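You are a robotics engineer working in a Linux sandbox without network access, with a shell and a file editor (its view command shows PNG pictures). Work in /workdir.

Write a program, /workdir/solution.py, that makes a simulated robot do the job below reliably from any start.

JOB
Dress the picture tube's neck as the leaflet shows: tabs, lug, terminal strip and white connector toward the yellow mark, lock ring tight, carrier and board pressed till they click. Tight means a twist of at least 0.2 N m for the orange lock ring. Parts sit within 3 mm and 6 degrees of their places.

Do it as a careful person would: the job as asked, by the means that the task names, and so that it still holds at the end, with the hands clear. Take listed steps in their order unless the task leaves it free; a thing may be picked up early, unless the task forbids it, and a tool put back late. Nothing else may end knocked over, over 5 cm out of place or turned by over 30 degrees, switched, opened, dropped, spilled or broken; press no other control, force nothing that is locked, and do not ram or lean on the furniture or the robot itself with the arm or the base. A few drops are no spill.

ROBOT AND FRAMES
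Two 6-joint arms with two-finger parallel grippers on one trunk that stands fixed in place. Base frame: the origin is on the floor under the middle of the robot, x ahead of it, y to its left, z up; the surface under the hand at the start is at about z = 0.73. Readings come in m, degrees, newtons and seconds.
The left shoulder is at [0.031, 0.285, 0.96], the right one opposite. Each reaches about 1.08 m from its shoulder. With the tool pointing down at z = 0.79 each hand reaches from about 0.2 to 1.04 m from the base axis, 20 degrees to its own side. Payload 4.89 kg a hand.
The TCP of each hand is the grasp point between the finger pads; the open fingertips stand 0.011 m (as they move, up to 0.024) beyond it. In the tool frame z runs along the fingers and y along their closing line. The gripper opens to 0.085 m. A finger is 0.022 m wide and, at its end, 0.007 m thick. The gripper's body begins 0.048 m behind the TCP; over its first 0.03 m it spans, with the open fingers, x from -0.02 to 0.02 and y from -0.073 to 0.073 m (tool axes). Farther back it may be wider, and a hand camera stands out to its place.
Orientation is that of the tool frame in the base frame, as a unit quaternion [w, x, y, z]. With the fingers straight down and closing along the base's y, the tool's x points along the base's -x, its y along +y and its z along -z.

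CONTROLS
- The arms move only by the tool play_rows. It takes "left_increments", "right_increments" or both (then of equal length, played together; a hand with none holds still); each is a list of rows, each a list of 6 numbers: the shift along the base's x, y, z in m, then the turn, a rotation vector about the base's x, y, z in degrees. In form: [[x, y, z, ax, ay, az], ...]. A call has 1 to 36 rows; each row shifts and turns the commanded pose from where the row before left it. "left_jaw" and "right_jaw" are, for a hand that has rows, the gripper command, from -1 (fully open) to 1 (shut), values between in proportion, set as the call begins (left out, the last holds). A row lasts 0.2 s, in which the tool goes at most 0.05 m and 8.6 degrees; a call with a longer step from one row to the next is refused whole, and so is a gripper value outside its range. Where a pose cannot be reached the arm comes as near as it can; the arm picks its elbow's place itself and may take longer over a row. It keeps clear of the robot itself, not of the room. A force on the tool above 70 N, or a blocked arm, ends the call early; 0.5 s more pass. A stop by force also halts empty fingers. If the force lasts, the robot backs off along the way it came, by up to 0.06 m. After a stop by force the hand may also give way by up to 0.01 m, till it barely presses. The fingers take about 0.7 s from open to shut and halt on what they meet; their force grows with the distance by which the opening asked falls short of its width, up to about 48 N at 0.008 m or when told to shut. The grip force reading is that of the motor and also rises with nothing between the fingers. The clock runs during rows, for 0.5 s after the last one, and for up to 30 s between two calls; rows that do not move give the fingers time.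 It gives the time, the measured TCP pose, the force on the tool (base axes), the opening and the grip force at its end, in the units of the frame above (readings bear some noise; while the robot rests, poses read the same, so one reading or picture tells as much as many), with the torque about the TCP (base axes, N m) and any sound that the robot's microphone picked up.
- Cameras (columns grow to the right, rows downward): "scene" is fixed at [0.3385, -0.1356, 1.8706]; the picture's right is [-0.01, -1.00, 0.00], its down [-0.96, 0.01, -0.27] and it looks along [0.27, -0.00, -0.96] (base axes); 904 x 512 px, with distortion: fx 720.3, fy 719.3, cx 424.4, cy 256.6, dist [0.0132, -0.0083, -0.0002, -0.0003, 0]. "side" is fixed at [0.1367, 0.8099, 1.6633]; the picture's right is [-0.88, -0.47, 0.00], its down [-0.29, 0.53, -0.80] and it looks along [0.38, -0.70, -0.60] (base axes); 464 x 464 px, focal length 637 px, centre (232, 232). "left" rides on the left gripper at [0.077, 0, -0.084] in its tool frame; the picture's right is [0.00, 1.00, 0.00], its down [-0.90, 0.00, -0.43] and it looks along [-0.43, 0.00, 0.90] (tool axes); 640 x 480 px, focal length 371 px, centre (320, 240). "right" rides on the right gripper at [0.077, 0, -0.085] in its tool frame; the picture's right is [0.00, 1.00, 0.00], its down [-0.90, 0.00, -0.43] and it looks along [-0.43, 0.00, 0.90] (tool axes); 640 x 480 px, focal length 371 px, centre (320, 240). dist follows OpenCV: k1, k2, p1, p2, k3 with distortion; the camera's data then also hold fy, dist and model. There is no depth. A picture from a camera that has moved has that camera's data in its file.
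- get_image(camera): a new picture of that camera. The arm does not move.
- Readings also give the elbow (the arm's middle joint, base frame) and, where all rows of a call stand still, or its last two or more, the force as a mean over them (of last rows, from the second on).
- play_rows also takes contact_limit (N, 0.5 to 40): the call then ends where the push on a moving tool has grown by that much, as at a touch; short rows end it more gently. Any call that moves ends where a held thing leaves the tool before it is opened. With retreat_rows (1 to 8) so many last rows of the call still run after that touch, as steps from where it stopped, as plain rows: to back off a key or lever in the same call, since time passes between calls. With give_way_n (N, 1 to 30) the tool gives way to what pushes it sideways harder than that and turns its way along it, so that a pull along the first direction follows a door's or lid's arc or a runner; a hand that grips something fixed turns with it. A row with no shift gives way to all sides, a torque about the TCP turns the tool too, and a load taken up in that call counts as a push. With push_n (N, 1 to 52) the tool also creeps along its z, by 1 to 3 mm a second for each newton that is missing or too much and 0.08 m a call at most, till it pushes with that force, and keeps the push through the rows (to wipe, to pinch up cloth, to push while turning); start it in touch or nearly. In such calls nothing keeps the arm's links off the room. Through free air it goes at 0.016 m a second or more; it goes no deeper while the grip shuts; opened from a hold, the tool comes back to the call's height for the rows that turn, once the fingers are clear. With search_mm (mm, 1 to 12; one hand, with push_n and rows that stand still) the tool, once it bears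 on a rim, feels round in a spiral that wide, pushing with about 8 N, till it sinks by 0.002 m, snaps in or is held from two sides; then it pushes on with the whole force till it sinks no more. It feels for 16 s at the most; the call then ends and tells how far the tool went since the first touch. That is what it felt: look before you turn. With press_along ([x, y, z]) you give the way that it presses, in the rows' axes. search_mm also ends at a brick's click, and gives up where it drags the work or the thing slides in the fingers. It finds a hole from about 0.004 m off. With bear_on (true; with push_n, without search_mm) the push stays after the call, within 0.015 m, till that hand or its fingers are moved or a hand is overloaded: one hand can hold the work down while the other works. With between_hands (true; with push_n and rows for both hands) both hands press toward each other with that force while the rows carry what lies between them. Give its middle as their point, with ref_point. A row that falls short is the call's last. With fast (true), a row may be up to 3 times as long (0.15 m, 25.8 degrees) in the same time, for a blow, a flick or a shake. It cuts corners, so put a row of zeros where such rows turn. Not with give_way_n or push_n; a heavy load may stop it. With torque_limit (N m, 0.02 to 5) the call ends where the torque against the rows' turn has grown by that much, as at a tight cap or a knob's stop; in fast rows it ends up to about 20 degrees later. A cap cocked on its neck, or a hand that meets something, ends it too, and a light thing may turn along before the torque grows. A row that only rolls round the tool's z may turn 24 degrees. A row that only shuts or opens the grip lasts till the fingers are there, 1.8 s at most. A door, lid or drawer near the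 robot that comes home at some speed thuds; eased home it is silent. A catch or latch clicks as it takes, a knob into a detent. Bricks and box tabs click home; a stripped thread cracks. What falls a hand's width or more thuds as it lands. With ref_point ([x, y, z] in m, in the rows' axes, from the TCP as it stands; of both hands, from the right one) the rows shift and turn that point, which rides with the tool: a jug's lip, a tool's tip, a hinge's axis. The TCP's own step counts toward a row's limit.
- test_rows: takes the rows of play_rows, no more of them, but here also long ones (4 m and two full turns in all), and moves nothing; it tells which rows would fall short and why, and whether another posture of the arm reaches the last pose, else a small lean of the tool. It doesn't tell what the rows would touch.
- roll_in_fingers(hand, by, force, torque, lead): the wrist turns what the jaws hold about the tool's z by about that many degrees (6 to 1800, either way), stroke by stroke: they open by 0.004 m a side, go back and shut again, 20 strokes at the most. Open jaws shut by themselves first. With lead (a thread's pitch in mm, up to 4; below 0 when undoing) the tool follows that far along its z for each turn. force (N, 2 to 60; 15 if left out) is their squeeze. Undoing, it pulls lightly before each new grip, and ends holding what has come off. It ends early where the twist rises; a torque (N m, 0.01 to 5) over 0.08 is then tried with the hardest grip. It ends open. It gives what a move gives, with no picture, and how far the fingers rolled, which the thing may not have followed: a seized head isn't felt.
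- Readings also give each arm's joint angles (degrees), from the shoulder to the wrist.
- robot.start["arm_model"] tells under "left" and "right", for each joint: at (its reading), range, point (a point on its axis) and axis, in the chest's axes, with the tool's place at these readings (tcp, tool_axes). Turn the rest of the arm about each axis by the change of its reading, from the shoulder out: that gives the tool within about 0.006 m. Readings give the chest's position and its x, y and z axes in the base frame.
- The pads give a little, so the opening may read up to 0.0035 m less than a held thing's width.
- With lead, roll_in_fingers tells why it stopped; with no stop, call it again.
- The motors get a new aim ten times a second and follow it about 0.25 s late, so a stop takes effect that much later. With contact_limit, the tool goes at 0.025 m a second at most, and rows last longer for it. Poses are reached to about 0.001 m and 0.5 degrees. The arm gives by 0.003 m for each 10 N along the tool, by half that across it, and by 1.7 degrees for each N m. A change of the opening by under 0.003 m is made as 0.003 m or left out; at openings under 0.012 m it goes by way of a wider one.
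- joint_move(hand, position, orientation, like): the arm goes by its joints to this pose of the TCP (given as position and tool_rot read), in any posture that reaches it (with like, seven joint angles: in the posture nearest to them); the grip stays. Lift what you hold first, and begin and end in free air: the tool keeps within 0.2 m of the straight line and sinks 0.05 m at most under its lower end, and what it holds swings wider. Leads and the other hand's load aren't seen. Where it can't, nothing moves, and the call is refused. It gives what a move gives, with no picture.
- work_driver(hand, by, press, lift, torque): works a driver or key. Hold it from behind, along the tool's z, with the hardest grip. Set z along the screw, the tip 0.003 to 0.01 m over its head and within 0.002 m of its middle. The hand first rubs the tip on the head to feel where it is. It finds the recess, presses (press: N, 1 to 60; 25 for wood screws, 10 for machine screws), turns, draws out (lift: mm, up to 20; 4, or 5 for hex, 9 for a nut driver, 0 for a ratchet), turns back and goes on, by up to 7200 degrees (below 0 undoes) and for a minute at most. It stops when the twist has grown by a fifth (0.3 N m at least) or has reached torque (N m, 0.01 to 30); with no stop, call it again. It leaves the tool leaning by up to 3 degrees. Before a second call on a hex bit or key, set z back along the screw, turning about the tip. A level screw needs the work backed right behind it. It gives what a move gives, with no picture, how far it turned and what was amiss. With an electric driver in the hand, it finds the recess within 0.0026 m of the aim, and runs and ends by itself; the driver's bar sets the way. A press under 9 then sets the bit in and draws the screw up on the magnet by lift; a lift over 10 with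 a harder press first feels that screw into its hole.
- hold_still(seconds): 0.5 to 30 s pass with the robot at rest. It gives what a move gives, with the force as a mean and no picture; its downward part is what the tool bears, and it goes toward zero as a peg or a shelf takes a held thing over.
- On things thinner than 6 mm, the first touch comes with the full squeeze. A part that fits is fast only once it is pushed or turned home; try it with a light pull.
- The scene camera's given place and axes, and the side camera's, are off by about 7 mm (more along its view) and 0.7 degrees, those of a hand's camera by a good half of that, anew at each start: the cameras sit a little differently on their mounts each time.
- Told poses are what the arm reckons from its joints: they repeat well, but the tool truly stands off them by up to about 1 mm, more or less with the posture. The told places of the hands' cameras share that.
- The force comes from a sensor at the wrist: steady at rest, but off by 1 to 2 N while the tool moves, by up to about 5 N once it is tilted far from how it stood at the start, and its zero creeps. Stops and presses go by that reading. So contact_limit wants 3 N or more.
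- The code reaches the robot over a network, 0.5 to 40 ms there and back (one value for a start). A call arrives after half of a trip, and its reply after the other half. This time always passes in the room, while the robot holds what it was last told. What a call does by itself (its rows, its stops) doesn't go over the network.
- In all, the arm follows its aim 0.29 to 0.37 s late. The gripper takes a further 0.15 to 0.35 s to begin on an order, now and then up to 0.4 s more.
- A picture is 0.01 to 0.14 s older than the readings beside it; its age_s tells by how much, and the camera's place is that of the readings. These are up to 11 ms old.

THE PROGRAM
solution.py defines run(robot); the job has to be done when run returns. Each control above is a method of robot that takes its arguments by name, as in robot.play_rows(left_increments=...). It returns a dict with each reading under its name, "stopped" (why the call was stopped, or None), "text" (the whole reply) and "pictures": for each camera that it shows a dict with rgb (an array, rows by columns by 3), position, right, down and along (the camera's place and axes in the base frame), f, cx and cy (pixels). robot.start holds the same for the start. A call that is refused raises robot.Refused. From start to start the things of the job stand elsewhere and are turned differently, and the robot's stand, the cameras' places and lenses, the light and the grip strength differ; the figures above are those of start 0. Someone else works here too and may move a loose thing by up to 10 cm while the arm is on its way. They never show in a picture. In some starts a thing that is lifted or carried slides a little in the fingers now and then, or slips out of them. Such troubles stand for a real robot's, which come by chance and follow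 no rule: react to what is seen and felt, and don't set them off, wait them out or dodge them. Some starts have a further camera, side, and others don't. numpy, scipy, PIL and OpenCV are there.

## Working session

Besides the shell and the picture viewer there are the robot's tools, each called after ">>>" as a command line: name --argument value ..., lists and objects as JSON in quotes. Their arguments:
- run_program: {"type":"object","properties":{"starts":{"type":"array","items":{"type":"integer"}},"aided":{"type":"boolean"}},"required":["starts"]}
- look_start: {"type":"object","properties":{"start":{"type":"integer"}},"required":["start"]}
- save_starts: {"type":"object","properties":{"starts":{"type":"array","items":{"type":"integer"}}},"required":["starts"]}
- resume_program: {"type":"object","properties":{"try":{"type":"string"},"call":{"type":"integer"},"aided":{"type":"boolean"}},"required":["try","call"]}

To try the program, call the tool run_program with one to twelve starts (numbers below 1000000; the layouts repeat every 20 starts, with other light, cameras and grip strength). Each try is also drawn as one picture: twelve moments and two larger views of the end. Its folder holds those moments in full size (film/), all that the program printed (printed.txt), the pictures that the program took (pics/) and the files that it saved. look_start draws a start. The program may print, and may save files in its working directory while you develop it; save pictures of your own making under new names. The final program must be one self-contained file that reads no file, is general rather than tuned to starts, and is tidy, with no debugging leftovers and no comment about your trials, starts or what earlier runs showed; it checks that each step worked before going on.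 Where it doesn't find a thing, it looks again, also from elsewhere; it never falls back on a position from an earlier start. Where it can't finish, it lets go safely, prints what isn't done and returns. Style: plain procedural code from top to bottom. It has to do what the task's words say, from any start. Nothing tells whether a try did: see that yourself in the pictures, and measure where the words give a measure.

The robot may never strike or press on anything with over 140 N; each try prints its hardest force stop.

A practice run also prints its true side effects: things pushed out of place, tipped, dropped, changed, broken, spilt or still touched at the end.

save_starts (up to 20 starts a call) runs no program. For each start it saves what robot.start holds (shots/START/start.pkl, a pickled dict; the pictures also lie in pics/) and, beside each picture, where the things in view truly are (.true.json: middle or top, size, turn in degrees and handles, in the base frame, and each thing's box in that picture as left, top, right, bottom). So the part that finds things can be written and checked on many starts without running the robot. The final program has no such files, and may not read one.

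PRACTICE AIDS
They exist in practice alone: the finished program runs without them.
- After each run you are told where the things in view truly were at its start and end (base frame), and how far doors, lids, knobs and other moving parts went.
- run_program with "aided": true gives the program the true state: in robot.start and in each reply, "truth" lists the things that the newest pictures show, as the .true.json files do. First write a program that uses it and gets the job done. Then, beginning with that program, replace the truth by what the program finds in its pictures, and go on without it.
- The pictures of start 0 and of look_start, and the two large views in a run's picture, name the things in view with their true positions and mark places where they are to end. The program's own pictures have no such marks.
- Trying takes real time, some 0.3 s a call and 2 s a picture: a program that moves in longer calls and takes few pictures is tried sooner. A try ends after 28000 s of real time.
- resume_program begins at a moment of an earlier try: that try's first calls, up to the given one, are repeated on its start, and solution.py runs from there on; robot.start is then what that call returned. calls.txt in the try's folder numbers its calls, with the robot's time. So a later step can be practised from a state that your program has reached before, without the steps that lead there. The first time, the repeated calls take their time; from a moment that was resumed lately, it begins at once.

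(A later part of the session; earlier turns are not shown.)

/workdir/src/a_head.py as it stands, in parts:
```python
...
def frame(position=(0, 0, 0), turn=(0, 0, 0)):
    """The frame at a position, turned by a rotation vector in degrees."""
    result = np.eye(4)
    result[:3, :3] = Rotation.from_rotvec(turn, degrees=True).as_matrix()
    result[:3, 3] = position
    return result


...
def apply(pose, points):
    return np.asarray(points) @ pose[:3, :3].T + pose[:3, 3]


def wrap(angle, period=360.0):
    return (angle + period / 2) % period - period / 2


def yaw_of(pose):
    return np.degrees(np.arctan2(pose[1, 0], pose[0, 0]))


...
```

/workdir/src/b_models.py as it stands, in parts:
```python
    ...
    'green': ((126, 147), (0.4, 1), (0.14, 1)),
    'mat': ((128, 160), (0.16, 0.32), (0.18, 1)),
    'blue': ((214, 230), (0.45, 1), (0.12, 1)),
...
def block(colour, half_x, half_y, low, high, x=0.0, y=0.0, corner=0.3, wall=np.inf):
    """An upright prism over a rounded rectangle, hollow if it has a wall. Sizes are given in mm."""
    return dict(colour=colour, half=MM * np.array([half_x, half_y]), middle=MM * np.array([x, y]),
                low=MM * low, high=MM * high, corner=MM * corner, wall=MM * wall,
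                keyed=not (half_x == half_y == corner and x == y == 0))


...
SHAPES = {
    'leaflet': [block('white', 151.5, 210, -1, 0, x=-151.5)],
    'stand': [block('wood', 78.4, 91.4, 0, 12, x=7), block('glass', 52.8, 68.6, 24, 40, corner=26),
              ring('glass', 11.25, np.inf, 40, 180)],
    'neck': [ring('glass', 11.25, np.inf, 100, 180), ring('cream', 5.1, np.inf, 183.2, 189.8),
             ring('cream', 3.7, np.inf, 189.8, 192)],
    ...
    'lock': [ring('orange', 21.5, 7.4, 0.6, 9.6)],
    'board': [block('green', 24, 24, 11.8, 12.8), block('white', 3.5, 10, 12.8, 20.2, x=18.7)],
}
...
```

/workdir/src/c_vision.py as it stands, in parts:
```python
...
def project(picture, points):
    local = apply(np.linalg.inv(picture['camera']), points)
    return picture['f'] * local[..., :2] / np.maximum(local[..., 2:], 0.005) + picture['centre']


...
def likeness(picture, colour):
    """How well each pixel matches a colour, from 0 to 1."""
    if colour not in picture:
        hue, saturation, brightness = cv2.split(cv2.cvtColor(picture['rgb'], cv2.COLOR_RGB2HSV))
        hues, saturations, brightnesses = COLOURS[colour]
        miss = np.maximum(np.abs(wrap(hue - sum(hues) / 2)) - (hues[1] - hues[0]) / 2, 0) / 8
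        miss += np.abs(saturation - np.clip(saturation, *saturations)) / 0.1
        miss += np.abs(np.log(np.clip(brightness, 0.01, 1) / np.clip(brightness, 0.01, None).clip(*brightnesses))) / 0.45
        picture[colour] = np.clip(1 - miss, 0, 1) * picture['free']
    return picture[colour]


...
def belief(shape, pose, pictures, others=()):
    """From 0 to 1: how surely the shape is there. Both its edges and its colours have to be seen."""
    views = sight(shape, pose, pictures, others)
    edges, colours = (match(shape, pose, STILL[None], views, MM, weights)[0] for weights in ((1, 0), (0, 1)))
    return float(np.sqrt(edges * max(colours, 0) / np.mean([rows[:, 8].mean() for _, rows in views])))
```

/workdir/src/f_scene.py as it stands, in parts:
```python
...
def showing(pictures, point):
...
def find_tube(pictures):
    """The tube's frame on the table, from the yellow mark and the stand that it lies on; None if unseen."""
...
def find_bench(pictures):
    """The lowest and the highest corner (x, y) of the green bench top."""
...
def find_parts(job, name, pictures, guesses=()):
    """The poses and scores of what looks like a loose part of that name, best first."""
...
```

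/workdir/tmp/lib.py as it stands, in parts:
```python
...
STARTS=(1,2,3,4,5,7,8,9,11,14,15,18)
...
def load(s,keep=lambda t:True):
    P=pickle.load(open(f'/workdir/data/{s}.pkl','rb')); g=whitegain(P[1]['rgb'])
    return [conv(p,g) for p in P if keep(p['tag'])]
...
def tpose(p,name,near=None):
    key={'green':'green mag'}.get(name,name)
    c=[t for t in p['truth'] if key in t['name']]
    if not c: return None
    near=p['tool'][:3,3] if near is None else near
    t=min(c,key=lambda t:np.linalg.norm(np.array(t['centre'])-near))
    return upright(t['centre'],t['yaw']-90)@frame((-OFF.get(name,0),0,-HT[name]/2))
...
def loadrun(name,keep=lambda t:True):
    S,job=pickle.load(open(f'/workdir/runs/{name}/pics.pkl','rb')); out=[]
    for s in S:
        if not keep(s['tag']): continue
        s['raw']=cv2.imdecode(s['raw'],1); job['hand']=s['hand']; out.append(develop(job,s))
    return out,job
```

View /workdir/runs/017_start0/film.png

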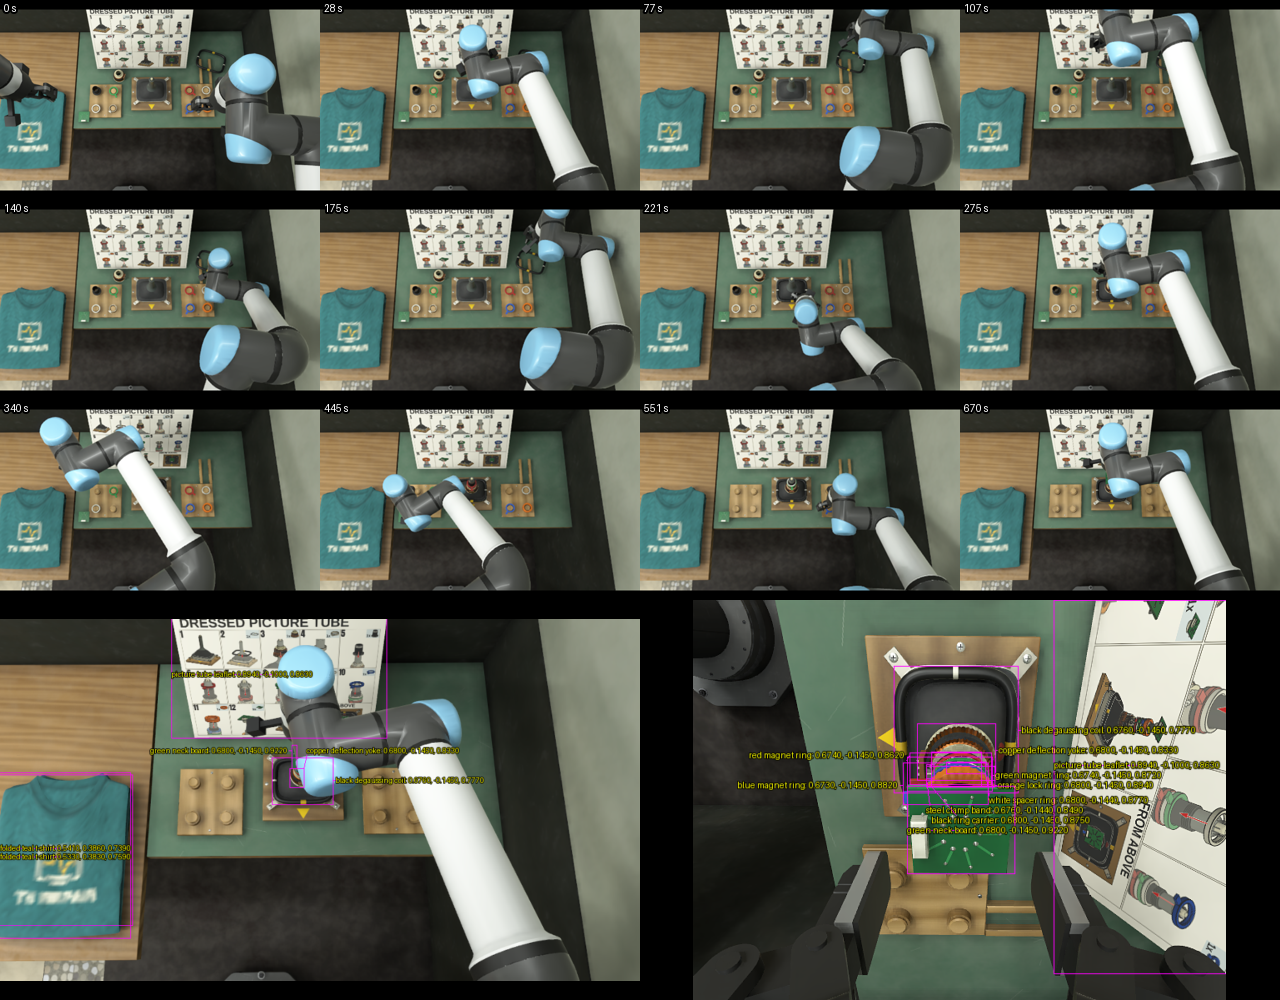

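```bash
cd /workdir && cat dev/exp3.py | cut -c1-220 | head -70; for r in 010_start0 011_start0 012_start0; do echo == $r; cut -c1-160 runs/$r/printed.txt | tail -42; done
```

```text
def shot(robot,tag):
    r=robot.get_image(camera=H); pic=r['pictures'][H]; pic['tcp'],pic['R']=pose(H); pic['tag']=tag; pic['w']=S['last'][H+'_gripper_width']; pic['truth']=r['truth']; S.setdefault('pics',[]).append(pic)
    return r['truth']
OFF={'band':.0036,'red':.0066,'green mag':.0066,'blue':.0066}
def where(T,name,near=None):
    c=[t for t in T if name in t['name']]
    if not c: return None
    if near is not None: c.sort(key=lambda t:np.linalg.norm(np.array(t['centre'])-near))
    t=c[0]; a=np.radians(t['yaw']-90)
    return np.array(t['centre'])-OFF.get(name,0)*np.array([np.cos(a),np.sin(a),0]),t['yaw'],t['tilt']
def run(robot):
    try: main(robot)
    finally: dump()
def main(robot):
    note(robot.start)
    AX[:]=where(robot.start['truth'],'lock')[0][:2]+[.081,.248]
    print('AX',AX)
    go(robot,[0.40,0.45,1.15],h='left')
    T=[]
    for d,o in [([-.06,-.25,1.04],(0,-5,0)),([-.08,0,1.04],(0,-5,0)),([-.07,.22,1.04],(0,-5,0)),([0,0,.98],(90,0,0)),([0,0,.98],(0,25,0)),([0,0,.98],(-90,0,0)),([0,0,.98],(0,-15,20)),([0,0,.98],(0,0,-20))]:
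        go(robot,np.array(d)+[*AX,0],ori(*o),still=1); T+=shot(robot,'cal')
    go(robot,[*AX,.95],ori(0),still=1); shot(robot,'tube'); go(robot,[*AX,1.0])
    c=where(T,'coil')[0]; p=[c[0]-.02,max(c[1],AX[1]-.265)]
    go(robot,[*p,1.0]); go(robot,[*p,.87],still=1); shot(robot,'coil above'); go(robot,[*p,1.0])
    for name,dia,tip,h in [('yoke',.0265,.768,.044),('band',.0325,.756,.008),('carrier',.027,.758,.038),('red',.041,.753,.005),('spacer',.039,.753,.005),('green mag',.041,.753,.005),('spacer',.039,.753,.005),('blue',.041
        S['n']=S.get('n',0)+(name=='spacer')
        f=where(T,name,np.array([.6,-.5 if S['n']==1 else .1,.75]))
        if f is None or np.hypot(f[0][0]-.06,f[0][1]+.42)>.85: continue
        c,yaw,_=f
        go(robot,[*c[:2],1.0],ori(0),w=.085); go(robot,[*c[:2],tip+.06],still=1)
        c2,yaw,_=where(shot(robot,name+' above'),name,c)
        if np.linalg.norm(c2-c)>.003: print('MOVED',name,c,c2,S['last']['time_s'])
        c=c2; yaw=(yaw+90+180)%360-180
        if name in('carrier','spacer','lock'): yaw=0
        y1=0
        if abs(yaw)>120: y1=-90*np.sign(yaw); yaw+=y1
        go(robot,[*c[:2],tip+.06],ori(yaw),w=dia+.016,still=1); shot(robot,name+' turned')
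        go(robot,[*c[:2],tip+ext(dia)],step=.01); go(robot,w=0,still=1)
        def rel(tag):
            f=where(shot(robot,name+' '+tag),name,pose(H)[0]); p,R=pose(H)
            if f is None: return np.full(5,99.)
            return np.r_[R.T@(f[0]-p)*1000,(f[1]-np.degrees(np.arctan2(-R[1,0],-R[0,0]))+270)%360-180,f[2]]
        r0=rel('gripped'); t0=S['last']['time_s']
        def chk(tag):
            r1=rel(tag); d=r1-r0; d[3]=(d[3]+180)%360-180
            if np.abs(d).max()>1.6: print('SLID',name,tag,d.round(1),'t',t0,S['last']['time_s'],pose(H)[0],S['last']['right_gripper_width'])
            return r1
        go(robot,[*c[:2],tip+ext(dia)+.03],step=.01); go(robot,[*c[:2],1.0],still=1); chk('lifted')
        go(robot,[*AX,1.0],ori(y1)); go(robot,[*AX,.935+r0[2]/1000+h/2],still=1); r1=chk('over')
        if S['last']['right_gripper_width']<.01: print('LOST',name,where(S['pics'][-1]['truth'],name)); continue
        p,R=pose(H); e=(p+R@r1[:3]/1000)[:2]-AX
        go(robot,[*(AX-e),.875],step=.003,contact_limit=5); shot(robot,name+' down'); z=pose(H)[0][2]
        if name in ('carrier','board'):
            for k in range(18):
                r=go(robot,CMD[H][0]+[0,0,-.0015],still=2)
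                if r['right_force'][2]>45 or 'heard' in r: break
            print('press',name,r['right_force'],round(pose(H)[0][2]-z,4),r['right_grip_force'])
            go(robot,[*(AX-e),pose(H)[0][2]])
        go(robot,w=dia+.008,still=1); go(robot,[*AX,.96],step=.02); go(robot,R=ori(0),w=.085,still=1)
        f=where(shot(robot,name+' end'),name,np.array([*AX,.9])); print('end',name,z,f and (f[0].round(3),f[1:]))
        go(robot,[*AX,1.0])
== 010_start0
   >> ['stopped in row 3 (right hand): the torque grew by the amount asked; the commanded pose is ']
lim 0.40 turned 36.5 [0.6802, -0.1445, 0.9081] F [0.0, 0.1, 0.0] Tz -0.22 w 0.0424 44.5
   YAWS copperke -91/0.833 steelnd -90/0.849 redng -97/0.862 whiteng -95/0.877 greenng -94/0.872 whiteng -94/0.867 blueng -95/0.882 blacker 86/0.875 orangeng 69
   >> ['stopped in row 3 (right hand): the torque grew by the amount asked; the commanded pose is ']
lim 0.40 turned 12.7 [0.6798, -0.1446, 0.9082] F [0.4, 0.2, 0.0] Tz -0.34 w 0.0424 44.9
   YAWS copperke -91/0.833 steelnd -90/0.849 redng -98/0.862 whiteng -95/0.877 greenng -94/0.872 whiteng -94/0.867 blueng -95/0.882 blacker 86/0.875 orangeng 63
   >> ['stopped in row 3 (right hand): the torque grew by the amount asked; the commanded pose is ']
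lim 0.60 turned 24.7 [0.6797, -0.1446, 0.9084] F [0.3, -0.3, 0.2] Tz -0.44 w 0.0424 42.8
   YAWS copperke -91/0.833 steelnd -90/0.849 redng -100/0.862 whiteng -97/0.877 greenng -97/0.872 whiteng -97/0.867 blueng -97/0.882 blacker 83/0.875 orangeng 5
   >> ['stopped in row 3 (right hand): the torque grew by the amount asked; the commanded pose is ']
lim 0.90 turned 12.4 [0.6798, -0.1446, 0.9086] F [0.2, -0.4, 0.6] Tz -0.59 w 0.0428 40.2
   YAWS copperke -91/0.833 steelnd -90/0.849 redng -102/0.862 whiteng -99/0.877 greenng -98/0.872 whiteng -99/0.867 blueng -99/0.882 blacker 82/0.875 orangeng 6
== board
   TRUE above green neck board [0.565, 0.158, 0.74] -90.0 0 [0.73, 0.751]
gripped [0.565, 0.1581, 0.7613] F [-0.5, -0.7, 2.6] Tz -0.03 w 0.0488 47.6
lifted [0.5645, 0.1579, 0.9997] F [-0.2, -0.7, -0.1] Tz -0.01 w 0.0488 47.6
over [0.6794, -0.145, 0.9609] F [0.0, -0.5, 0.3] Tz 0.0 w 0.0484 46.9
   TRUE over green neck board [0.679, -0.145, 0.94] -90.0 0 [0.93, 0.95]
down [0.6802, -0.1448, 0.9446] F [0.1, -0.4, 1.7] Tz 0.01 w 0.0484 47.3
   TRUE down green neck board [0.68, -0.145, 0.924] -90.0 0 [0.913, 0.934]
press [0.6802, -0.1448, 0.9446] F [-0.3, -0.8, 3.3] Tz 0.0 w 0.0484 47.5
press [0.6804, -0.1447, 0.9445] F [-0.3, -0.8, 7.1] Tz 0.01 w 0.0484 47.4
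press [0.6807, -0.1446, 0.9445] F [-0.5, -0.9, 9.2] Tz 0.01 w 0.0484 47.7
press [0.6809, -0.1444, 0.9445] F [-1.5, -1.3, 13.3] Tz 0.01 w 0.0484 47.2
press [0.6807, -0.1448, 0.9445] F [0.1, 0.2, 15.0] Tz 0.01 w 0.0484 47.1
press [0.6807, -0.1446, 0.9443] F [-0.3, -1.1, 18.9] Tz 0.0 w 0.0484 47.2
   >> ['heard: snap']
press [0.6803, -0.1446, 0.9436] F [-1.2, -1.4, 19.5] Tz -0.03 w 0.0484 47.4
[('heard', 'snap')]
   TRUE pressed green neck board [0.68, -0.145, 0.922] -90.0 0 [0.912, 0.933]
relaxed [0.6804, -0.1446, 0.9436] F [0.3, -0.1, 1.0] Tz -0.04 w 0.0484 47.0
   TRUE end green neck board [0.68, -0.145, 0.922] -90.0 0 [0.912, 0.933]
   TRUE side green neck board [0.68, -0.145, 0.922] -90.0 0 [0.912, 0.933]
                                                                                                                                                                
== 011_start0
   YAWS copperke -91/0.833 steelnd -90/0.849 redng -103/0.862 whiteng -101/0.877 greenng -100/0.872 whiteng -100/0.867 blueng -101/0.882 blacker 80/0.875 orange
   >> ['the left forearm leant on something, up to 17 N']
tight 4 2.2 0.06 0.22
   YAWS copperke -91/0.833 steelnd -90/0.849 redng -106/0.862 whiteng -103/0.877 greenng -103/0.872 whiteng -103/0.867 blueng -104/0.882 blacker 77/0.875 orange
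   >> ['the left forearm leant on something, up to 17 N']
tight 5 6.3 0.06 0.2
   YAWS copperke -91/0.833 steelnd -90/0.849 redng -109/0.862 whiteng -106/0.877 greenng -105/0.872 whiteng -105/0.867 blueng -106/0.882 blacker 75/0.875 orange
   >> ['the left forearm leant on something, up to 17 N']
tight 6 10.2 0.05 0.19
   YAWS copperke -91/0.833 steelnd -90/0.849 redng -111/0.862 whiteng -109/0.877 greenng -108/0.872 whiteng -108/0.867 blueng -109/0.882 blacker 72/0.875 orange
   >> ['the left forearm leant on something, up to 18 N']
tight 7 14.3 0.05 0.19
   YAWS copperke -91/0.833 steelnd -90/0.849 redng -114/0.862 whiteng -112/0.877 greenng -111/0.872 whiteng -111/0.867 blueng -112/0.882 blacker 69/0.875 orange
   >> ['the left forearm leant on something, up to 17 N']
tight 8 18.3 0.05 0.16
   YAWS copperke -91/0.833 steelnd -90/0.849 redng -118/0.862 whiteng -115/0.877 greenng -114/0.872 whiteng -114/0.867 blueng -115/0.882 blacker 66/0.875 orange
   >> ['the left forearm leant on something, up to 17 N']
tight 9 22.3 0.06 0.18
   YAWS copperke -91/0.833 steelnd -90/0.849 redng -121/0.862 whiteng -119/0.877 greenng -118/0.872 whiteng -118/0.867 blueng -119/0.882 blacker 62/0.875 orange
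   >> ['the left forearm leant on something, up to 17 N']
tight 10 26.3 0.04 0.21
   YAWS copperke -91/0.833 steelnd -90/0.849 redng -124/0.862 whiteng -122/0.877 greenng -121/0.872 whiteng -121/0.867 blueng -122/0.882 blacker 59/0.875 orange
   >> ['the left forearm leant on something, up to 17 N']
tight 11 30.2 0.05 0.19
   YAWS copperke -91/0.833 steelnd -90/0.849 redng -127/0.862 whiteng -124/0.877 greenng -124/0.872 whiteng -124/0.867 blueng -125/0.882 blacker 56/0.875 orange
   >> ['the left forearm leant on something, up to 19 N']
tight 12 34.2 0.06 0.18
   YAWS copperke -91/0.833 steelnd -90/0.849 redng -131/0.862 whiteng -128/0.877 greenng -127/0.872 whiteng -127/0.867 blueng -128/0.882 blacker 53/0.875 orange
   >> ['the left forearm leant on something, up to 17 N']
tight 13 38.1 0.06 0.17
   YAWS copperke -91/0.833 steelnd -90/0.849 redng -134/0.862 whiteng -131/0.877 greenng -131/0.872 whiteng -131/0.867 blueng -132/0.882 blacker 50/0.875 orange
   >> ['the left forearm leant on something, up to 19 N']
tight 14 42.4 0.05 0.19
   YAWS copperke -91/0.833 steelnd -90/0.849 redng -138/0.862 whiteng -135/0.877 greenng -135/0.872 whiteng -135/0.867 blueng -136/0.882 blacker 46/0.875 orange
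   >> ['the left forearm leant on something, up to 19 N']
tight 15 46.2 0.05 0.19
   YAWS copperke -91/0.833 steelnd -90/0.849 redng -142/0.862 whiteng -139/0.877 greenng -138/0.872 whiteng -138/0.867 blueng -139/0.882 blacker 42/0.875 orange
hold [0.6809, -0.1449, 0.9083] F [-2.7, -1.4, 2.1] Tz 0.04 w 0.0424 44.4
   >> ['the left forearm leant on something, up to 20 N']
   >> ['the left forearm leant on something, up to 19 N']
   YAWS copperke -91/0.833 steelnd -90/0.849 redng -142/0.862 whiteng -139/0.877 greenng -138/0.872 whiteng -138/0.867 blueng -139/0.882 blacker 42/0.875 orange
                                                                                                                                                                
== 012_start0
  undo [-22, -22, -22, -22] {} turned -88.0 False Tz -0.03 blue -91 carrier 90 rel 97
   >> ['stopped in row 27 (right hand): the torque grew by the amount asked; the commanded pose is']
  seat 3 {'torque_limit': 0.07} turned 77.9 True Tz -0.05 blue -95 carrier 89 rel 21
A [24] {} turned 23.6 False Tz 0.06 blue -99 carrier 86 rel 1
  undo [-22, -22, -22, -22] {} turned -88.2 False Tz -0.03 blue -96 carrier 88 rel 87
   >> ['stopped in row 27 (right hand): the torque grew by the amount asked; the commanded pose is']
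  seat 3 {'torque_limit': 0.07} turned 76.8 True Tz -0.06 blue -104 carrier 83 rel 15
B [18, 18] {} turned 35.6 False Tz 0.07 blue -110 carrier 77 rel -14
  undo [-22, -22, -22, -22] {} turned -87.9 False Tz -0.04 blue -106 carrier 81 rel 70
   >> ['stopped in row 18 (right hand): the torque grew by the amount asked; the commanded pose is']
  seat 3 {'torque_limit': 0.07} turned 50.8 True Tz -0.03 blue -109 carrier 79 rel 21
C [25] {'fast': True} turned 24.9 False Tz 0.05 blue -113 carrier 75 rel 0
  undo [-22, -22, -22, -22] {} turned -88.1 False Tz -0.04 blue -110 carrier 78 rel 85
   >> ['stopped in row 22 (right hand): the torque grew by the amount asked; the commanded pose is']
  seat 3 {'torque_limit': 0.07} turned 59.2 True Tz -0.05 blue -112 carrier 77 rel 27
D refused row 1 steps farther than a row can; nothing moved
  undo [-22, -22, -22, -22] {} turned -88.0 False Tz -0.04 blue -111 carrier 77 rel 115
  seat 3 {'torque_limit': 0.07} turned 89.9 False Tz 0.05 blue -113 carrier 76 rel 26
E refused retreat_rows goes with contact_limit, without reach_with, and is less than the rows
  undo [-22, -22, -22, -22] {} turned -87.7 False Tz -0.05 blue -113 carrier 76 rel 114
   >> ['stopped in row 30 (right hand): the torque grew by the amount asked; the commanded pose is']
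  seat 3 {'torque_limit': 0.07} turned 89.4 True Tz 0.0 blue -114 carrier 76 rel 25
   >> ['stopped in row 5 (right hand): the torque grew by the amount asked; the commanded pose is ']
F [12, 12, 12, 12, 12] {'torque_limit': 0.3} turned 38.4 True Tz -0.15 blue -119 carrier 71 rel -7
   more [10] {} turned 9.9 False Tz 0.04 blue -123 carrier 67 rel -12
  undo [-22, -22, -22, -22] {} turned -88.1 False Tz -0.02 blue -120 carrier 71 rel 71
   >> ['stopped in row 21 (right hand): the torque grew by the amount asked; the commanded pose is']
  seat 3 {'torque_limit': 0.07} turned 58.5 True Tz -0.04 blue -123 carrier 67 rel 15
   >> ['stopped in row 4 (right hand): the torque grew by the amount asked; the commanded pose is ']
G 8 {'torque_limit': 0.3} turned 27.3 True Tz -0.06 blue -131 carrier 59 rel -4
   more [10] {} turned 9.9 False Tz 0.05 blue -135 carrier 55 rel -10
  undo [-22, -22, -22, -22] {} turned -88.3 False Tz -0.04 blue -132 carrier 58 rel 76
   >> ['stopped in row 21 (right hand): the torque grew by the amount asked; the commanded pose is']
  seat 3 {'torque_limit': 0.07} turned 60.2 True Tz -0.05 blue -136 carrier 55 rel 18
['time_s: 489.4', 'fingers rolled: 41.0', 'strokes: 2', 'stopped: the twist at the wrist rose to the torque asked for'] [0.07, 0.01, 0.01] blue -156 carrier 36 
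                                                                                                                                                                
```

```bash
cd /workdir && python - <<'E'
import json
for s in range(20):
    T={}
    import glob
    for f in glob.glob(f'shots/{s}/pics/*.true.json'):
        for t in json.load(open(f))['things']: T[t['name']]=t
    g=lambda k:[(t['centre'][:2],t['yaw']) for n,t in T.items() if k in n]
    print(s,'coil',g('coil'),'yoke',g('yoke'),'board',g('board'),'lock',g('lock')[0][0] if g('lock') else None)
E
```

```text
0 coil [([0.83, -0.429], -110.0)] yoke [([0.76, 0.005], -20.0)] board [([0.565, 0.158], -90.0)] lock [0.599, -0.393]
1 coil [([0.735, -0.45], -90.0)] yoke [([0.71, -0.045], -20.0)] board [([0.553, 0.117], 82.0)] lock [0.549, -0.443]
2 coil [([0.846, -0.478], -60.0)] yoke [([0.76, 0.005], -20.0)] board [([0.648, 0.169], 86.0)] lock [0.599, -0.393]
3 coil [([0.825, -0.44], 162.0)] yoke [([0.76, 0.005], -20.0)] board [([0.585, -0.031], 146.0)] lock [0.599, -0.393]
4 coil [([0.797, -0.477], -72.0)] yoke [([0.71, 0.005], -20.0)] board [([0.737, 0.166], 33.0)] lock [0.549, -0.393]
5 coil [([0.859, -0.445], 11.0)] yoke [([0.76, 0.005], -20.0)] board [([0.765, 0.1], -70.0)] lock [0.599, -0.393]
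6 coil [([0.839, -0.399], -91.0)] yoke [([0.76, 0.005], -20.0)] board [([0.737, 0.164], -91.0)] lock [0.599, -0.393]
7 coil [([0.793, -0.589], -156.0)] yoke [([0.71, -0.095], -20.0)] board [([0.783, 0.06], -175.0)] lock [0.549, -0.493]
8 coil [([0.807, -0.448], 7.0)] yoke [([0.505, -0.213], -7.0)] board [([0.727, 0.111], -37.0)] lock [0.549, -0.443]
9 coil [([0.854, -0.43], -153.0)] yoke [([0.76, 0.005], -20.0)] board [([0.565, -0.045], -69.0)] lock [0.599, -0.393]
10 coil [([0.778, -0.589], -13.0)] yoke [([0.71, -0.095], -20.0)] board [([0.685, 0.061], -80.0)] lock [0.549, -0.493]
11 coil [([0.806, -0.499], 1.0)] yoke [([0.5, -0.128], -75.0)] board [([0.751, 0.09], 122.0)] lock [0.549, -0.443]
12 coil [([0.854, -0.414], 136.0)] yoke [([0.76, 0.005], -20.0)] board [([0.878, 0.164], 62.0)] lock [0.599, -0.393]
13 coil [([0.837, -0.431], 119.0)] yoke [([0.76, 0.005], -20.0)] board [([0.748, 0.084], -149.0)] lock [0.599, -0.393]
14 coil [([0.85, -0.467], -160.0)] yoke [([0.76, 0.005], -20.0)] board [([0.593, 0.166], -168.0)] lock [0.599, -0.393]
15 coil [([0.837, -0.431], 147.0)] yoke [([0.564, -0.066], -7.0)] board [([0.767, 0.164], 153.0)] lock [0.599, -0.393]
16 coil [([0.84, -0.456], 24.0)] yoke [([0.76, 0.005], -20.0)] board [([0.795, 0.168], 52.0)] lock [0.599, -0.393]
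17 coil [([0.785, -0.4], -90.0)] yoke [([0.76, 0.005], -20.0)] board [([0.808, 0.161], -128.0)] lock [0.599, -0.393]
18 coil [([0.824, -0.442], -50.0)] yoke [([0.76, 0.005], -20.0)] board [([0.649, 0.161], -177.0)] lock [0.599, -0.393]
19 coil [([0.768, -0.482], 136.0)] yoke [([0.71, 0.005], -20.0)] board [([0.549, 0.168], 162.0)] lock [0.549, -0.393]
```

```bash
cd /workdir && cat tmp/mont.py && cat > tmp/t1.py <<'E'
exec(open('/workdir/tmp/lib.py').read())
P,job=loadrun('017_start0',lambda t:'survey' in t)
print([p['tag'] for p in P])
O=P[2:8]
for pose,sc in find_parts(job,'board',O): print(pose[:3,3].round(3),round(yaw_of(pose)),sc)
T=tpose(O[4],'board'); print(T[:3,3],[round(belief(SHAPES['board'],T,[p]),2) for p in O],[len(showing([p],T[:3,3])) for p in O])
from PIL import Image
Image.fromarray(np.vstack([np.hstack([cv2.resize(p['raw'],(480,360),interpolation=cv2.INTER_AREA) for p in O[i:i+3]]) for i in (0,3)])).save('tmp/a.png')
E
python tmp/t1.py
```

```text
import sys,pickle,numpy as np,cv2
def mont(ims,out,cols=3,scale=1,labels=None):
    ims=[cv2.resize(np.ascontiguousarray(i),None,fx=scale,fy=scale,interpolation=cv2.INTER_CUBIC if scale>1 else cv2.INTER_AREA) for i in ims]
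    h=max(i.shape[0] for i in ims);w=max(i.shape[1] for i in ims)
    rows=-(-len(ims)//cols)
    W=np.zeros((rows*h,cols*w,3),np.uint8)
    for k,i in enumerate(ims):
        if i.ndim==2: i=np.dstack([i]*3)
        i=np.ascontiguousarray(i).astype(np.uint8)
        if labels: cv2.putText(i,str(labels[k]),(3,14),0,0.5,(255,255,0),1)
        W[k//cols*h:k//cols*h+i.shape[0],k%cols*w:k%cols*w+i.shape[1]]=i
    cv2.imwrite(out,W[...,::-1])
[' survey/survey', ' survey/survey', ' survey/overview/tour', ' survey/overview/tour', ' survey/overview/tour', ' survey/overview/tour', ' survey/overview/tour', ' survey/overview/tour', ' survey/survey/tour', ' survey/survey/tour', ' survey/survey/tour', ' survey/survey/tour', ' survey/survey/tour', ' survey/survey/tour']
[0.683 0.021 0.741] 58 0.17406481663068468
[0.565  0.158  0.7295] [0.0, 0.0, 0.0, 0.1, 0.25, 0.21] [0, 0, 0, 0, 1, 1]
```

View /workdir/tmp/a.png

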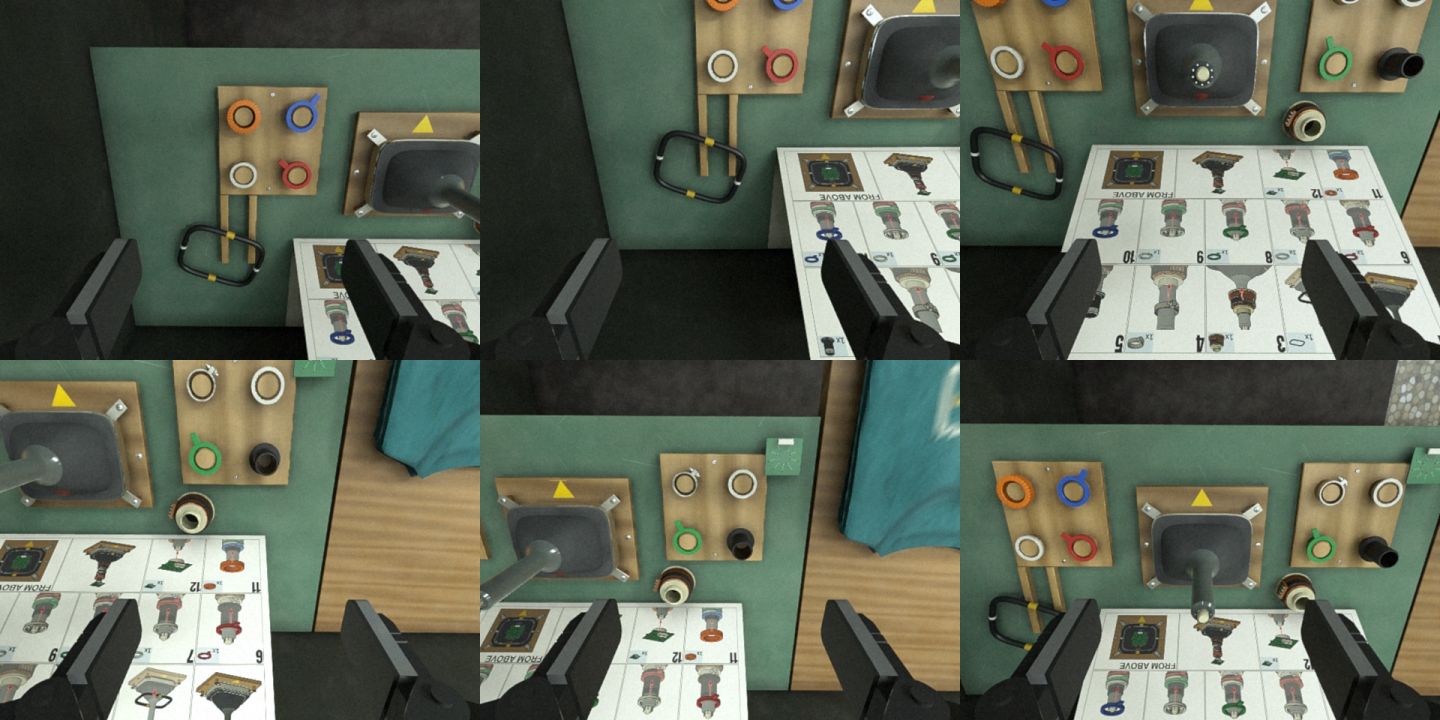

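```bash
cd /workdir && cat > tmp/t1.py <<'E'
exec(open('/workdir/tmp/lib.py').read())
def hsv(p,pts):
    uv=project(p,pts).astype(int); ok=(uv[:,0]>2)&(uv[:,0]<637)&(uv[:,1]>2)&(uv[:,1]<477); uv=uv[ok]; uv=uv[p['free'][uv[:,1],uv[:,0]]]
    if len(uv)<20: return None
    return cv2.cvtColor(np.median(p['rgb'][uv[:,1],uv[:,0]],0)[None,None],cv2.COLOR_RGB2HSV)[0,0]
g=np.array([(x,y,.013) for x in np.linspace(-.02,.01,8) for y in np.linspace(-.02,.02,8)])
def rep(n,P):
    T=[tpose(p,'board') for p in P if p['truth']]; T=[t for t in T if t is not None][0]
    o=[hsv(p,apply(T,g)) for p in P]
    m=[cv2.cvtColor(np.median(p['rgb'][likeness(p,'mat')>.6],0)[None,None],cv2.COLOR_RGB2HSV)[0,0] for p in P[:3]][-1]
    print(n,'mat %d %.2f %.2f |'%tuple(m),' | '.join('%d %.2f %.2f'%tuple(h) for h in o if h is not None))
for r in ('016_start0','016_start12','017_start0','017_start12'):
    P,job=loadrun(r,lambda t:'survey/overview' in t or t.startswith('board') and 'inspect' in t); rep(r,P[:8])
for s in STARTS:
    rep(s,load(s,lambda t:t in('cal','board above','board turned')))
E
python tmp/t1.py
```

```text
016_start0 mat 143 0.22 0.35 | 142 0.35 0.56 | 145 0.28 0.57 | 143 0.31 0.55
016_start12 mat 146 0.21 0.41 | 141 0.55 0.51 | 143 0.64 0.52 | 142 0.65 0.47
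017_start0 mat 142 0.22 0.35 | 143 0.34 0.55 | 144 0.27 0.57 | 142 0.31 0.55 | 139 0.60 0.36 | 141 0.54 0.38
017_start12 mat 146 0.21 0.41 | 138 0.52 0.51 | 143 0.65 0.52 | 142 0.65 0.47 | 143 0.69 0.30 | 141 0.51 0.37
1 mat 149 0.23 0.39 | 146 0.37 0.50 | 146 0.31 0.49 | 144 0.36 0.46 | 145 0.34 0.50 | 141 0.63 0.30 | 149 0.30 0.45
2 mat 142 0.21 0.37 | 140 0.42 0.46 | 139 0.35 0.45 | 141 0.29 0.54 | 142 0.26 0.62 | 138 0.59 0.23 | 141 0.19 0.44
3 mat 143 0.21 0.41 | 144 0.27 0.59 | 142 0.38 0.44 | 143 0.22 0.56 | 141 0.44 0.45 | 142 0.30 0.58 | 144 0.26 0.54 | 139 0.62 0.30 | 141 0.62 0.33
4 mat 142 0.23 0.43 | 139 0.58 0.43 | 140 0.61 0.43 | 139 0.52 0.44 | 140 0.56 0.47
5 mat 143 0.22 0.37 | 140 0.58 0.43 | 140 0.57 0.42 | 139 0.51 0.41 | 140 0.59 0.43 | 140 0.54 0.43
7 mat 142 0.21 0.44 | 141 0.63 0.44 | 141 0.63 0.44 | 137 0.52 0.46 | 140 0.63 0.45 | 141 0.59 0.43
8 mat 147 0.22 0.40 | 141 0.60 0.42 | 142 0.60 0.42 | 141 0.52 0.45 | 141 0.56 0.44
9 mat 146 0.22 0.35 | 146 0.23 0.55 | 141 0.35 0.40 | 151 0.28 0.52 | 141 0.49 0.37 | 144 0.33 0.47 | 144 0.28 0.42 | 140 0.62 0.27 | 139 0.56 0.29
11 mat 148 0.23 0.41 | 141 0.59 0.42 | 142 0.61 0.42 | 142 0.55 0.44 | 142 0.63 0.39 | 142 0.55 0.43
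14 mat 144 0.22 0.41 | 144 0.31 0.58 | 145 0.24 0.52 | 141 0.37 0.52 | 143 0.34 0.62 | 137 0.59 0.26 | 140 0.56 0.34
15 mat 148 0.22 0.45 | 142 0.58 0.48 | 142 0.59 0.49 | 142 0.51 0.52 | 141 0.54 0.50
18 mat 146 0.23 0.40 | 141 0.45 0.48 | 141 0.42 0.44 | 143 0.33 0.55 | 143 0.34 0.56 | 140 0.60 0.28 | 142 0.66 0.31
```

```bash
cd /workdir && python - <<'E'
p='src/b_models.py'; s=open(p).read()
s=s.replace("    'mat': ((128","    'lacquer': ((126, 152), (0.18, 1), (0.14, 1)),\n    'mat': ((128")
s=s.replace("block('green', 24, 24","block('lacquer', 24, 24")
open(p,'w').write(s)
p='src/c_vision.py'; s=open(p).read()
s=s.replace("""        picture[colour] = np.clip(1 - miss""","""        if colour == 'lacquer':     # glare pales the board to the mat's green, but it stays the more colourful
            chroma = np.log(saturation * brightness + 0.005)
            mat = np.median(np.r_[chroma[likeness(picture, 'mat') > 0.5], -2.5])
            miss += np.clip(np.minimum((mat + 0.45 - chroma) / 0.3, (0.45 - saturation) / 0.1), 0, 1)
        picture[colour] = np.clip(1 - miss""")
s=s.replace("picture[colour] = np.clip(1 - miss, 0, 1) * picture['free']","picture[colour] = np.clip(1 - miss, 0, 1).astype(np.float32) * picture['free']")
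open(p,'w').write(s)
E
cat > tmp/t1.py <<'E'
exec(open('/workdir/tmp/lib.py').read())
def rep(n,P,C,job):
    T=[tpose(p,'board') for p in P if p['truth']]; T=[t for t in T if t is not None][0]
    F=find_parts(job,'board',P)
    print(n,[(((p-T)[:3,3]*1000).round().astype(int).tolist(),round(wrap(yaw_of(p)-yaw_of(T))),round(s,2)) for p,s in F[:2]],[round(belief(SHAPES['board'],T,[p]),2) for p in C])
for r in ('016_start0','017_start0','017_start12'):
    P,job=loadrun(r,lambda t:'survey/overview' in t or t.startswith('board') and 'inspect' in t); rep(r,P[:6],P[6:8],job)
for s in STARTS:
    P=load(s,lambda t:t in('cal','board above','board turned'))
    job=dict(tube=find_tube(P[:3]),bench=find_bench(P[:3])); job['leaflet']=job['tube']@frame((-.118,-.046,0))
    rep(s,P[:3],P[8:],job)
E
python tmp/t1.py
```

```text
016_start0 [([-1, -1, 8], 2, 0.47), ([118, -137, 12], -122, 0.18)] []
017_start0 [([-1, -1, 8], 2, 0.48), ([118, -137, 12], -123, 0.17)] [0.68, 0.56]
017_start12 [([-2, -1, 3], 0, 0.42), ([-195, -143, 13], 87, 0.18)] [0.52, 0.62]
1 [([1, 1, 0], 0, 0.56), ([82, -146, 8], 67, 0.19)] [0.54, 0.53]
2 [([1, 1, 1], 0, 0.59), ([39, -140, 12], -109, 0.18)] [0.55, 0.49]
3 [([0, 0, 0], 0, 0.6), ([99, 52, 12], 2, 0.2)] [0.69, 0.59]
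4 [([1, 0, 2], 0, 0.54), ([-103, -144, 12], 115, 0.2)] []
5 [([0, 0, 2], 1, 0.46), ([-78, -70, 12], 54, 0.18)] []
7 [([-1, 0, 1], 0, 0.48), ([-149, -140, 8], -36, 0.2)] []
8 [([0, -1, 1], -1, 0.52), ([-94, -140, 12], -174, 0.2)] []
9 [([0, -1, 1], 0, 0.61), ([120, 65, 12], -142, 0.19)] [0.49, 0.56]
11 [([-5, -2, 4], 0, 0.34), ([-120, -110, 0], -129, 0.15)] []
14 [([0, 2, 0], 0, 0.41), ([91, -145, 9], -43, 0.19)] [0.58, 0.7]
15 [([-1, 0, 1], 0, 0.46), ([-83, -143, 8], -4, 0.19)] []
18 [([0, 3, 1], 0, 0.56), ([35, -139, 9], -35, 0.19)] [0.33, 0.51]
```

```bash
cd /workdir && grep -o "('lock'.*" dev/exp3.py; grep -H -E "SLID|LOST|left the tool|MOVED" runs/014_*/printed.txt runs/013_*/printed.txt | sed 's#runs/##; s#/printed.txt##; s/np.float64//g' | cut -c1-150; sed -n '405,416p' runs/017_start12/calls.txt | cut -c1-200
```

```text
('lock',.044,.757,.01),('board',.048,.7395,.021)]:
014_start1:SLID carrier lifted [-0.2  0.1 -0.2  9.   0. ] t 103.5 106.9 [0.6296 0.0533 0.999 ] 0.0281
014_start1:SLID carrier over [ 0.8 -0.2  0.3  9.   0. ] t 103.5 109.9 [ 0.6286 -0.1944  0.9615] 0.0281
014_start1:SLID board over [-1.6  0.7  0.6 -0.2  0. ] t 298.9 308.4 [ 0.627  -0.1936  0.9691] 0.0467
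014_start14:SLID band lifted [ -0.2   0.6  -0.5 -11.    1. ] t 73.7 77.0 [0.5986 0.0261 0.9988] 0.0333
014_start14:SLID band over [ -0.3   0.3  -0.2 -10.8   1. ] t 73.7 79.8 [ 0.6794 -0.1451  0.9591] 0.0333
014_start14:SLID lock over [-0.1  0.3  0.7 13.   0. ] t 276.0 284.1 [ 0.6805 -0.1441  0.962 ] 0.0424
014_start14:   >> ['stopped in row 3 (right hand): the held thing left the tool; the commanded pose is now the']
014_start14:SLID board lifted [  2.2   0.3 232.5   0.    0. ] t 306.1 308.9 [0.5933 0.1657 0.9998] 0.0
014_start14:SLID board over [ 83.6 306.2 205.5 -77.9   0. ] t 306.1 312.8 [ 0.6798 -0.145   0.9724] 0.0
014_start14:LOST board (array([0.599, 0.167, 0.74 ]), -168.0, 0)
014_start15:SLID green mag lifted [ 0.9  0.   0.7 -9.   0. ] t 189.3 192.7 [0.6775 0.0286 1.0005] 0.0412
014_start15:SLID green mag over [ 0.7  0.1  1.  -8.2  0. ] t 189.3 195.2 [ 0.6761 -0.1433  0.9588] 0.0412
014_start18:SLID blue over [  0.1  -0.3   1.7 -10.9   0. ] t 247.5 253.7 [ 0.6788 -0.1467  0.9578] 0.0406
014_start18:SLID lock over [-0.4 -0.4  1.1 12.   0. ] t 272.9 281.1 [ 0.6803 -0.146   0.9621] 0.0429
014_start18:SLID board over [ 1.  -1.2  2.3  1.   0. ] t 301.5 308.9 [ 0.681  -0.1452  0.966 ] 0.048
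014_start2:SLID green mag over [-0.4  0.4  1.1 -6.   0. ] t 193.3 199.4 [ 0.6775 -0.1449  0.9572] 0.0411
014_start3:   >> ['stopped in row 5 (right hand): the held thing left the tool; the commanded pose is now the']
014_start3:SLID yoke lifted [ -2.7   6.3 207.    8.    0. ] t 41.1 44.2 [0.7592 0.0049 0.998 ] 0.0
014_start3:SLID yoke over [-73.6 157.1 204.4  77.7   0. ] t 41.1 47.9 [ 0.6799 -0.1453  0.9956] 0.0
014_start3:LOST yoke (array([0.754, 0.011, 0.752]), -12.0, 0)
014_start3:SLID band over [  0.6   0.4   0.2 -10.    0. ] t 57.0 63.3 [ 0.6797 -0.1456  0.9622] 0.0332
014_start3:SLID green mag over [ -0.3   0.1   0.1 -10.8   0. ] t 186.7 192.7 [ 0.6787 -0.1468  0.9574] 0.0409
014_start3:SLID blue lifted [ 0.4  0.1  0.4 -5.   0. ] t 239.3 242.8 [ 0.5979 -0.3184  1.    ] 0.0415
014_start3:SLID blue over [-0.1 -0.2  0.4 -5.9  0. ] t 239.3 245.7 [ 0.679  -0.1461  0.958 ] 0.0415
014_start3:   >> ['heard: thud', 'stopped in row 15 (right hand): the held thing left the tool; the commanded pose is now th']
014_start3:SLID board over [-106.7   51.8  205.9   91.8    0. ] t 291.6 299.6 [ 0.6803 -0.1456  0.9675] 0.0
014_start3:LOST board (array([ 0.648, -0.033,  0.74 ]), -8.0, 0)
014_start5:SLID yoke lifted [ 0.2 -0.4  0.9  5.   1. ] t 41.9 45.1 [0.7593 0.0047 0.9999] 0.0272
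014_start5:SLID yoke over [0.2 0.3 0.8 4.8 1. ] t 41.9 48.6 [ 0.6797 -0.1452  0.9968] 0.0272
014_start7:SLID yoke lifted [0.  0.1 1.6 5.  1. ] t 41.2 44.4 [ 0.7094 -0.0945  0.9998] 0.0272
014_start7:SLID yoke over [0.  0.3 0.9 5.3 0. ] t 41.2 48.0 [ 0.6298 -0.2443  0.9961] 0.0272
405 541.2 s play_rows
406 542.3 s play_rows
407 543.4 s play_rows
408 544.5 s play_rows
409 546.6 s play_rows
410 548.7 s play_rows
411 550.2 s play_rows
412 550.3 s test_rows
413 552.3 s play_rows
414 554.8 s play_rows
415 556.3 s play_rows
416 557.4 s play_rows
```

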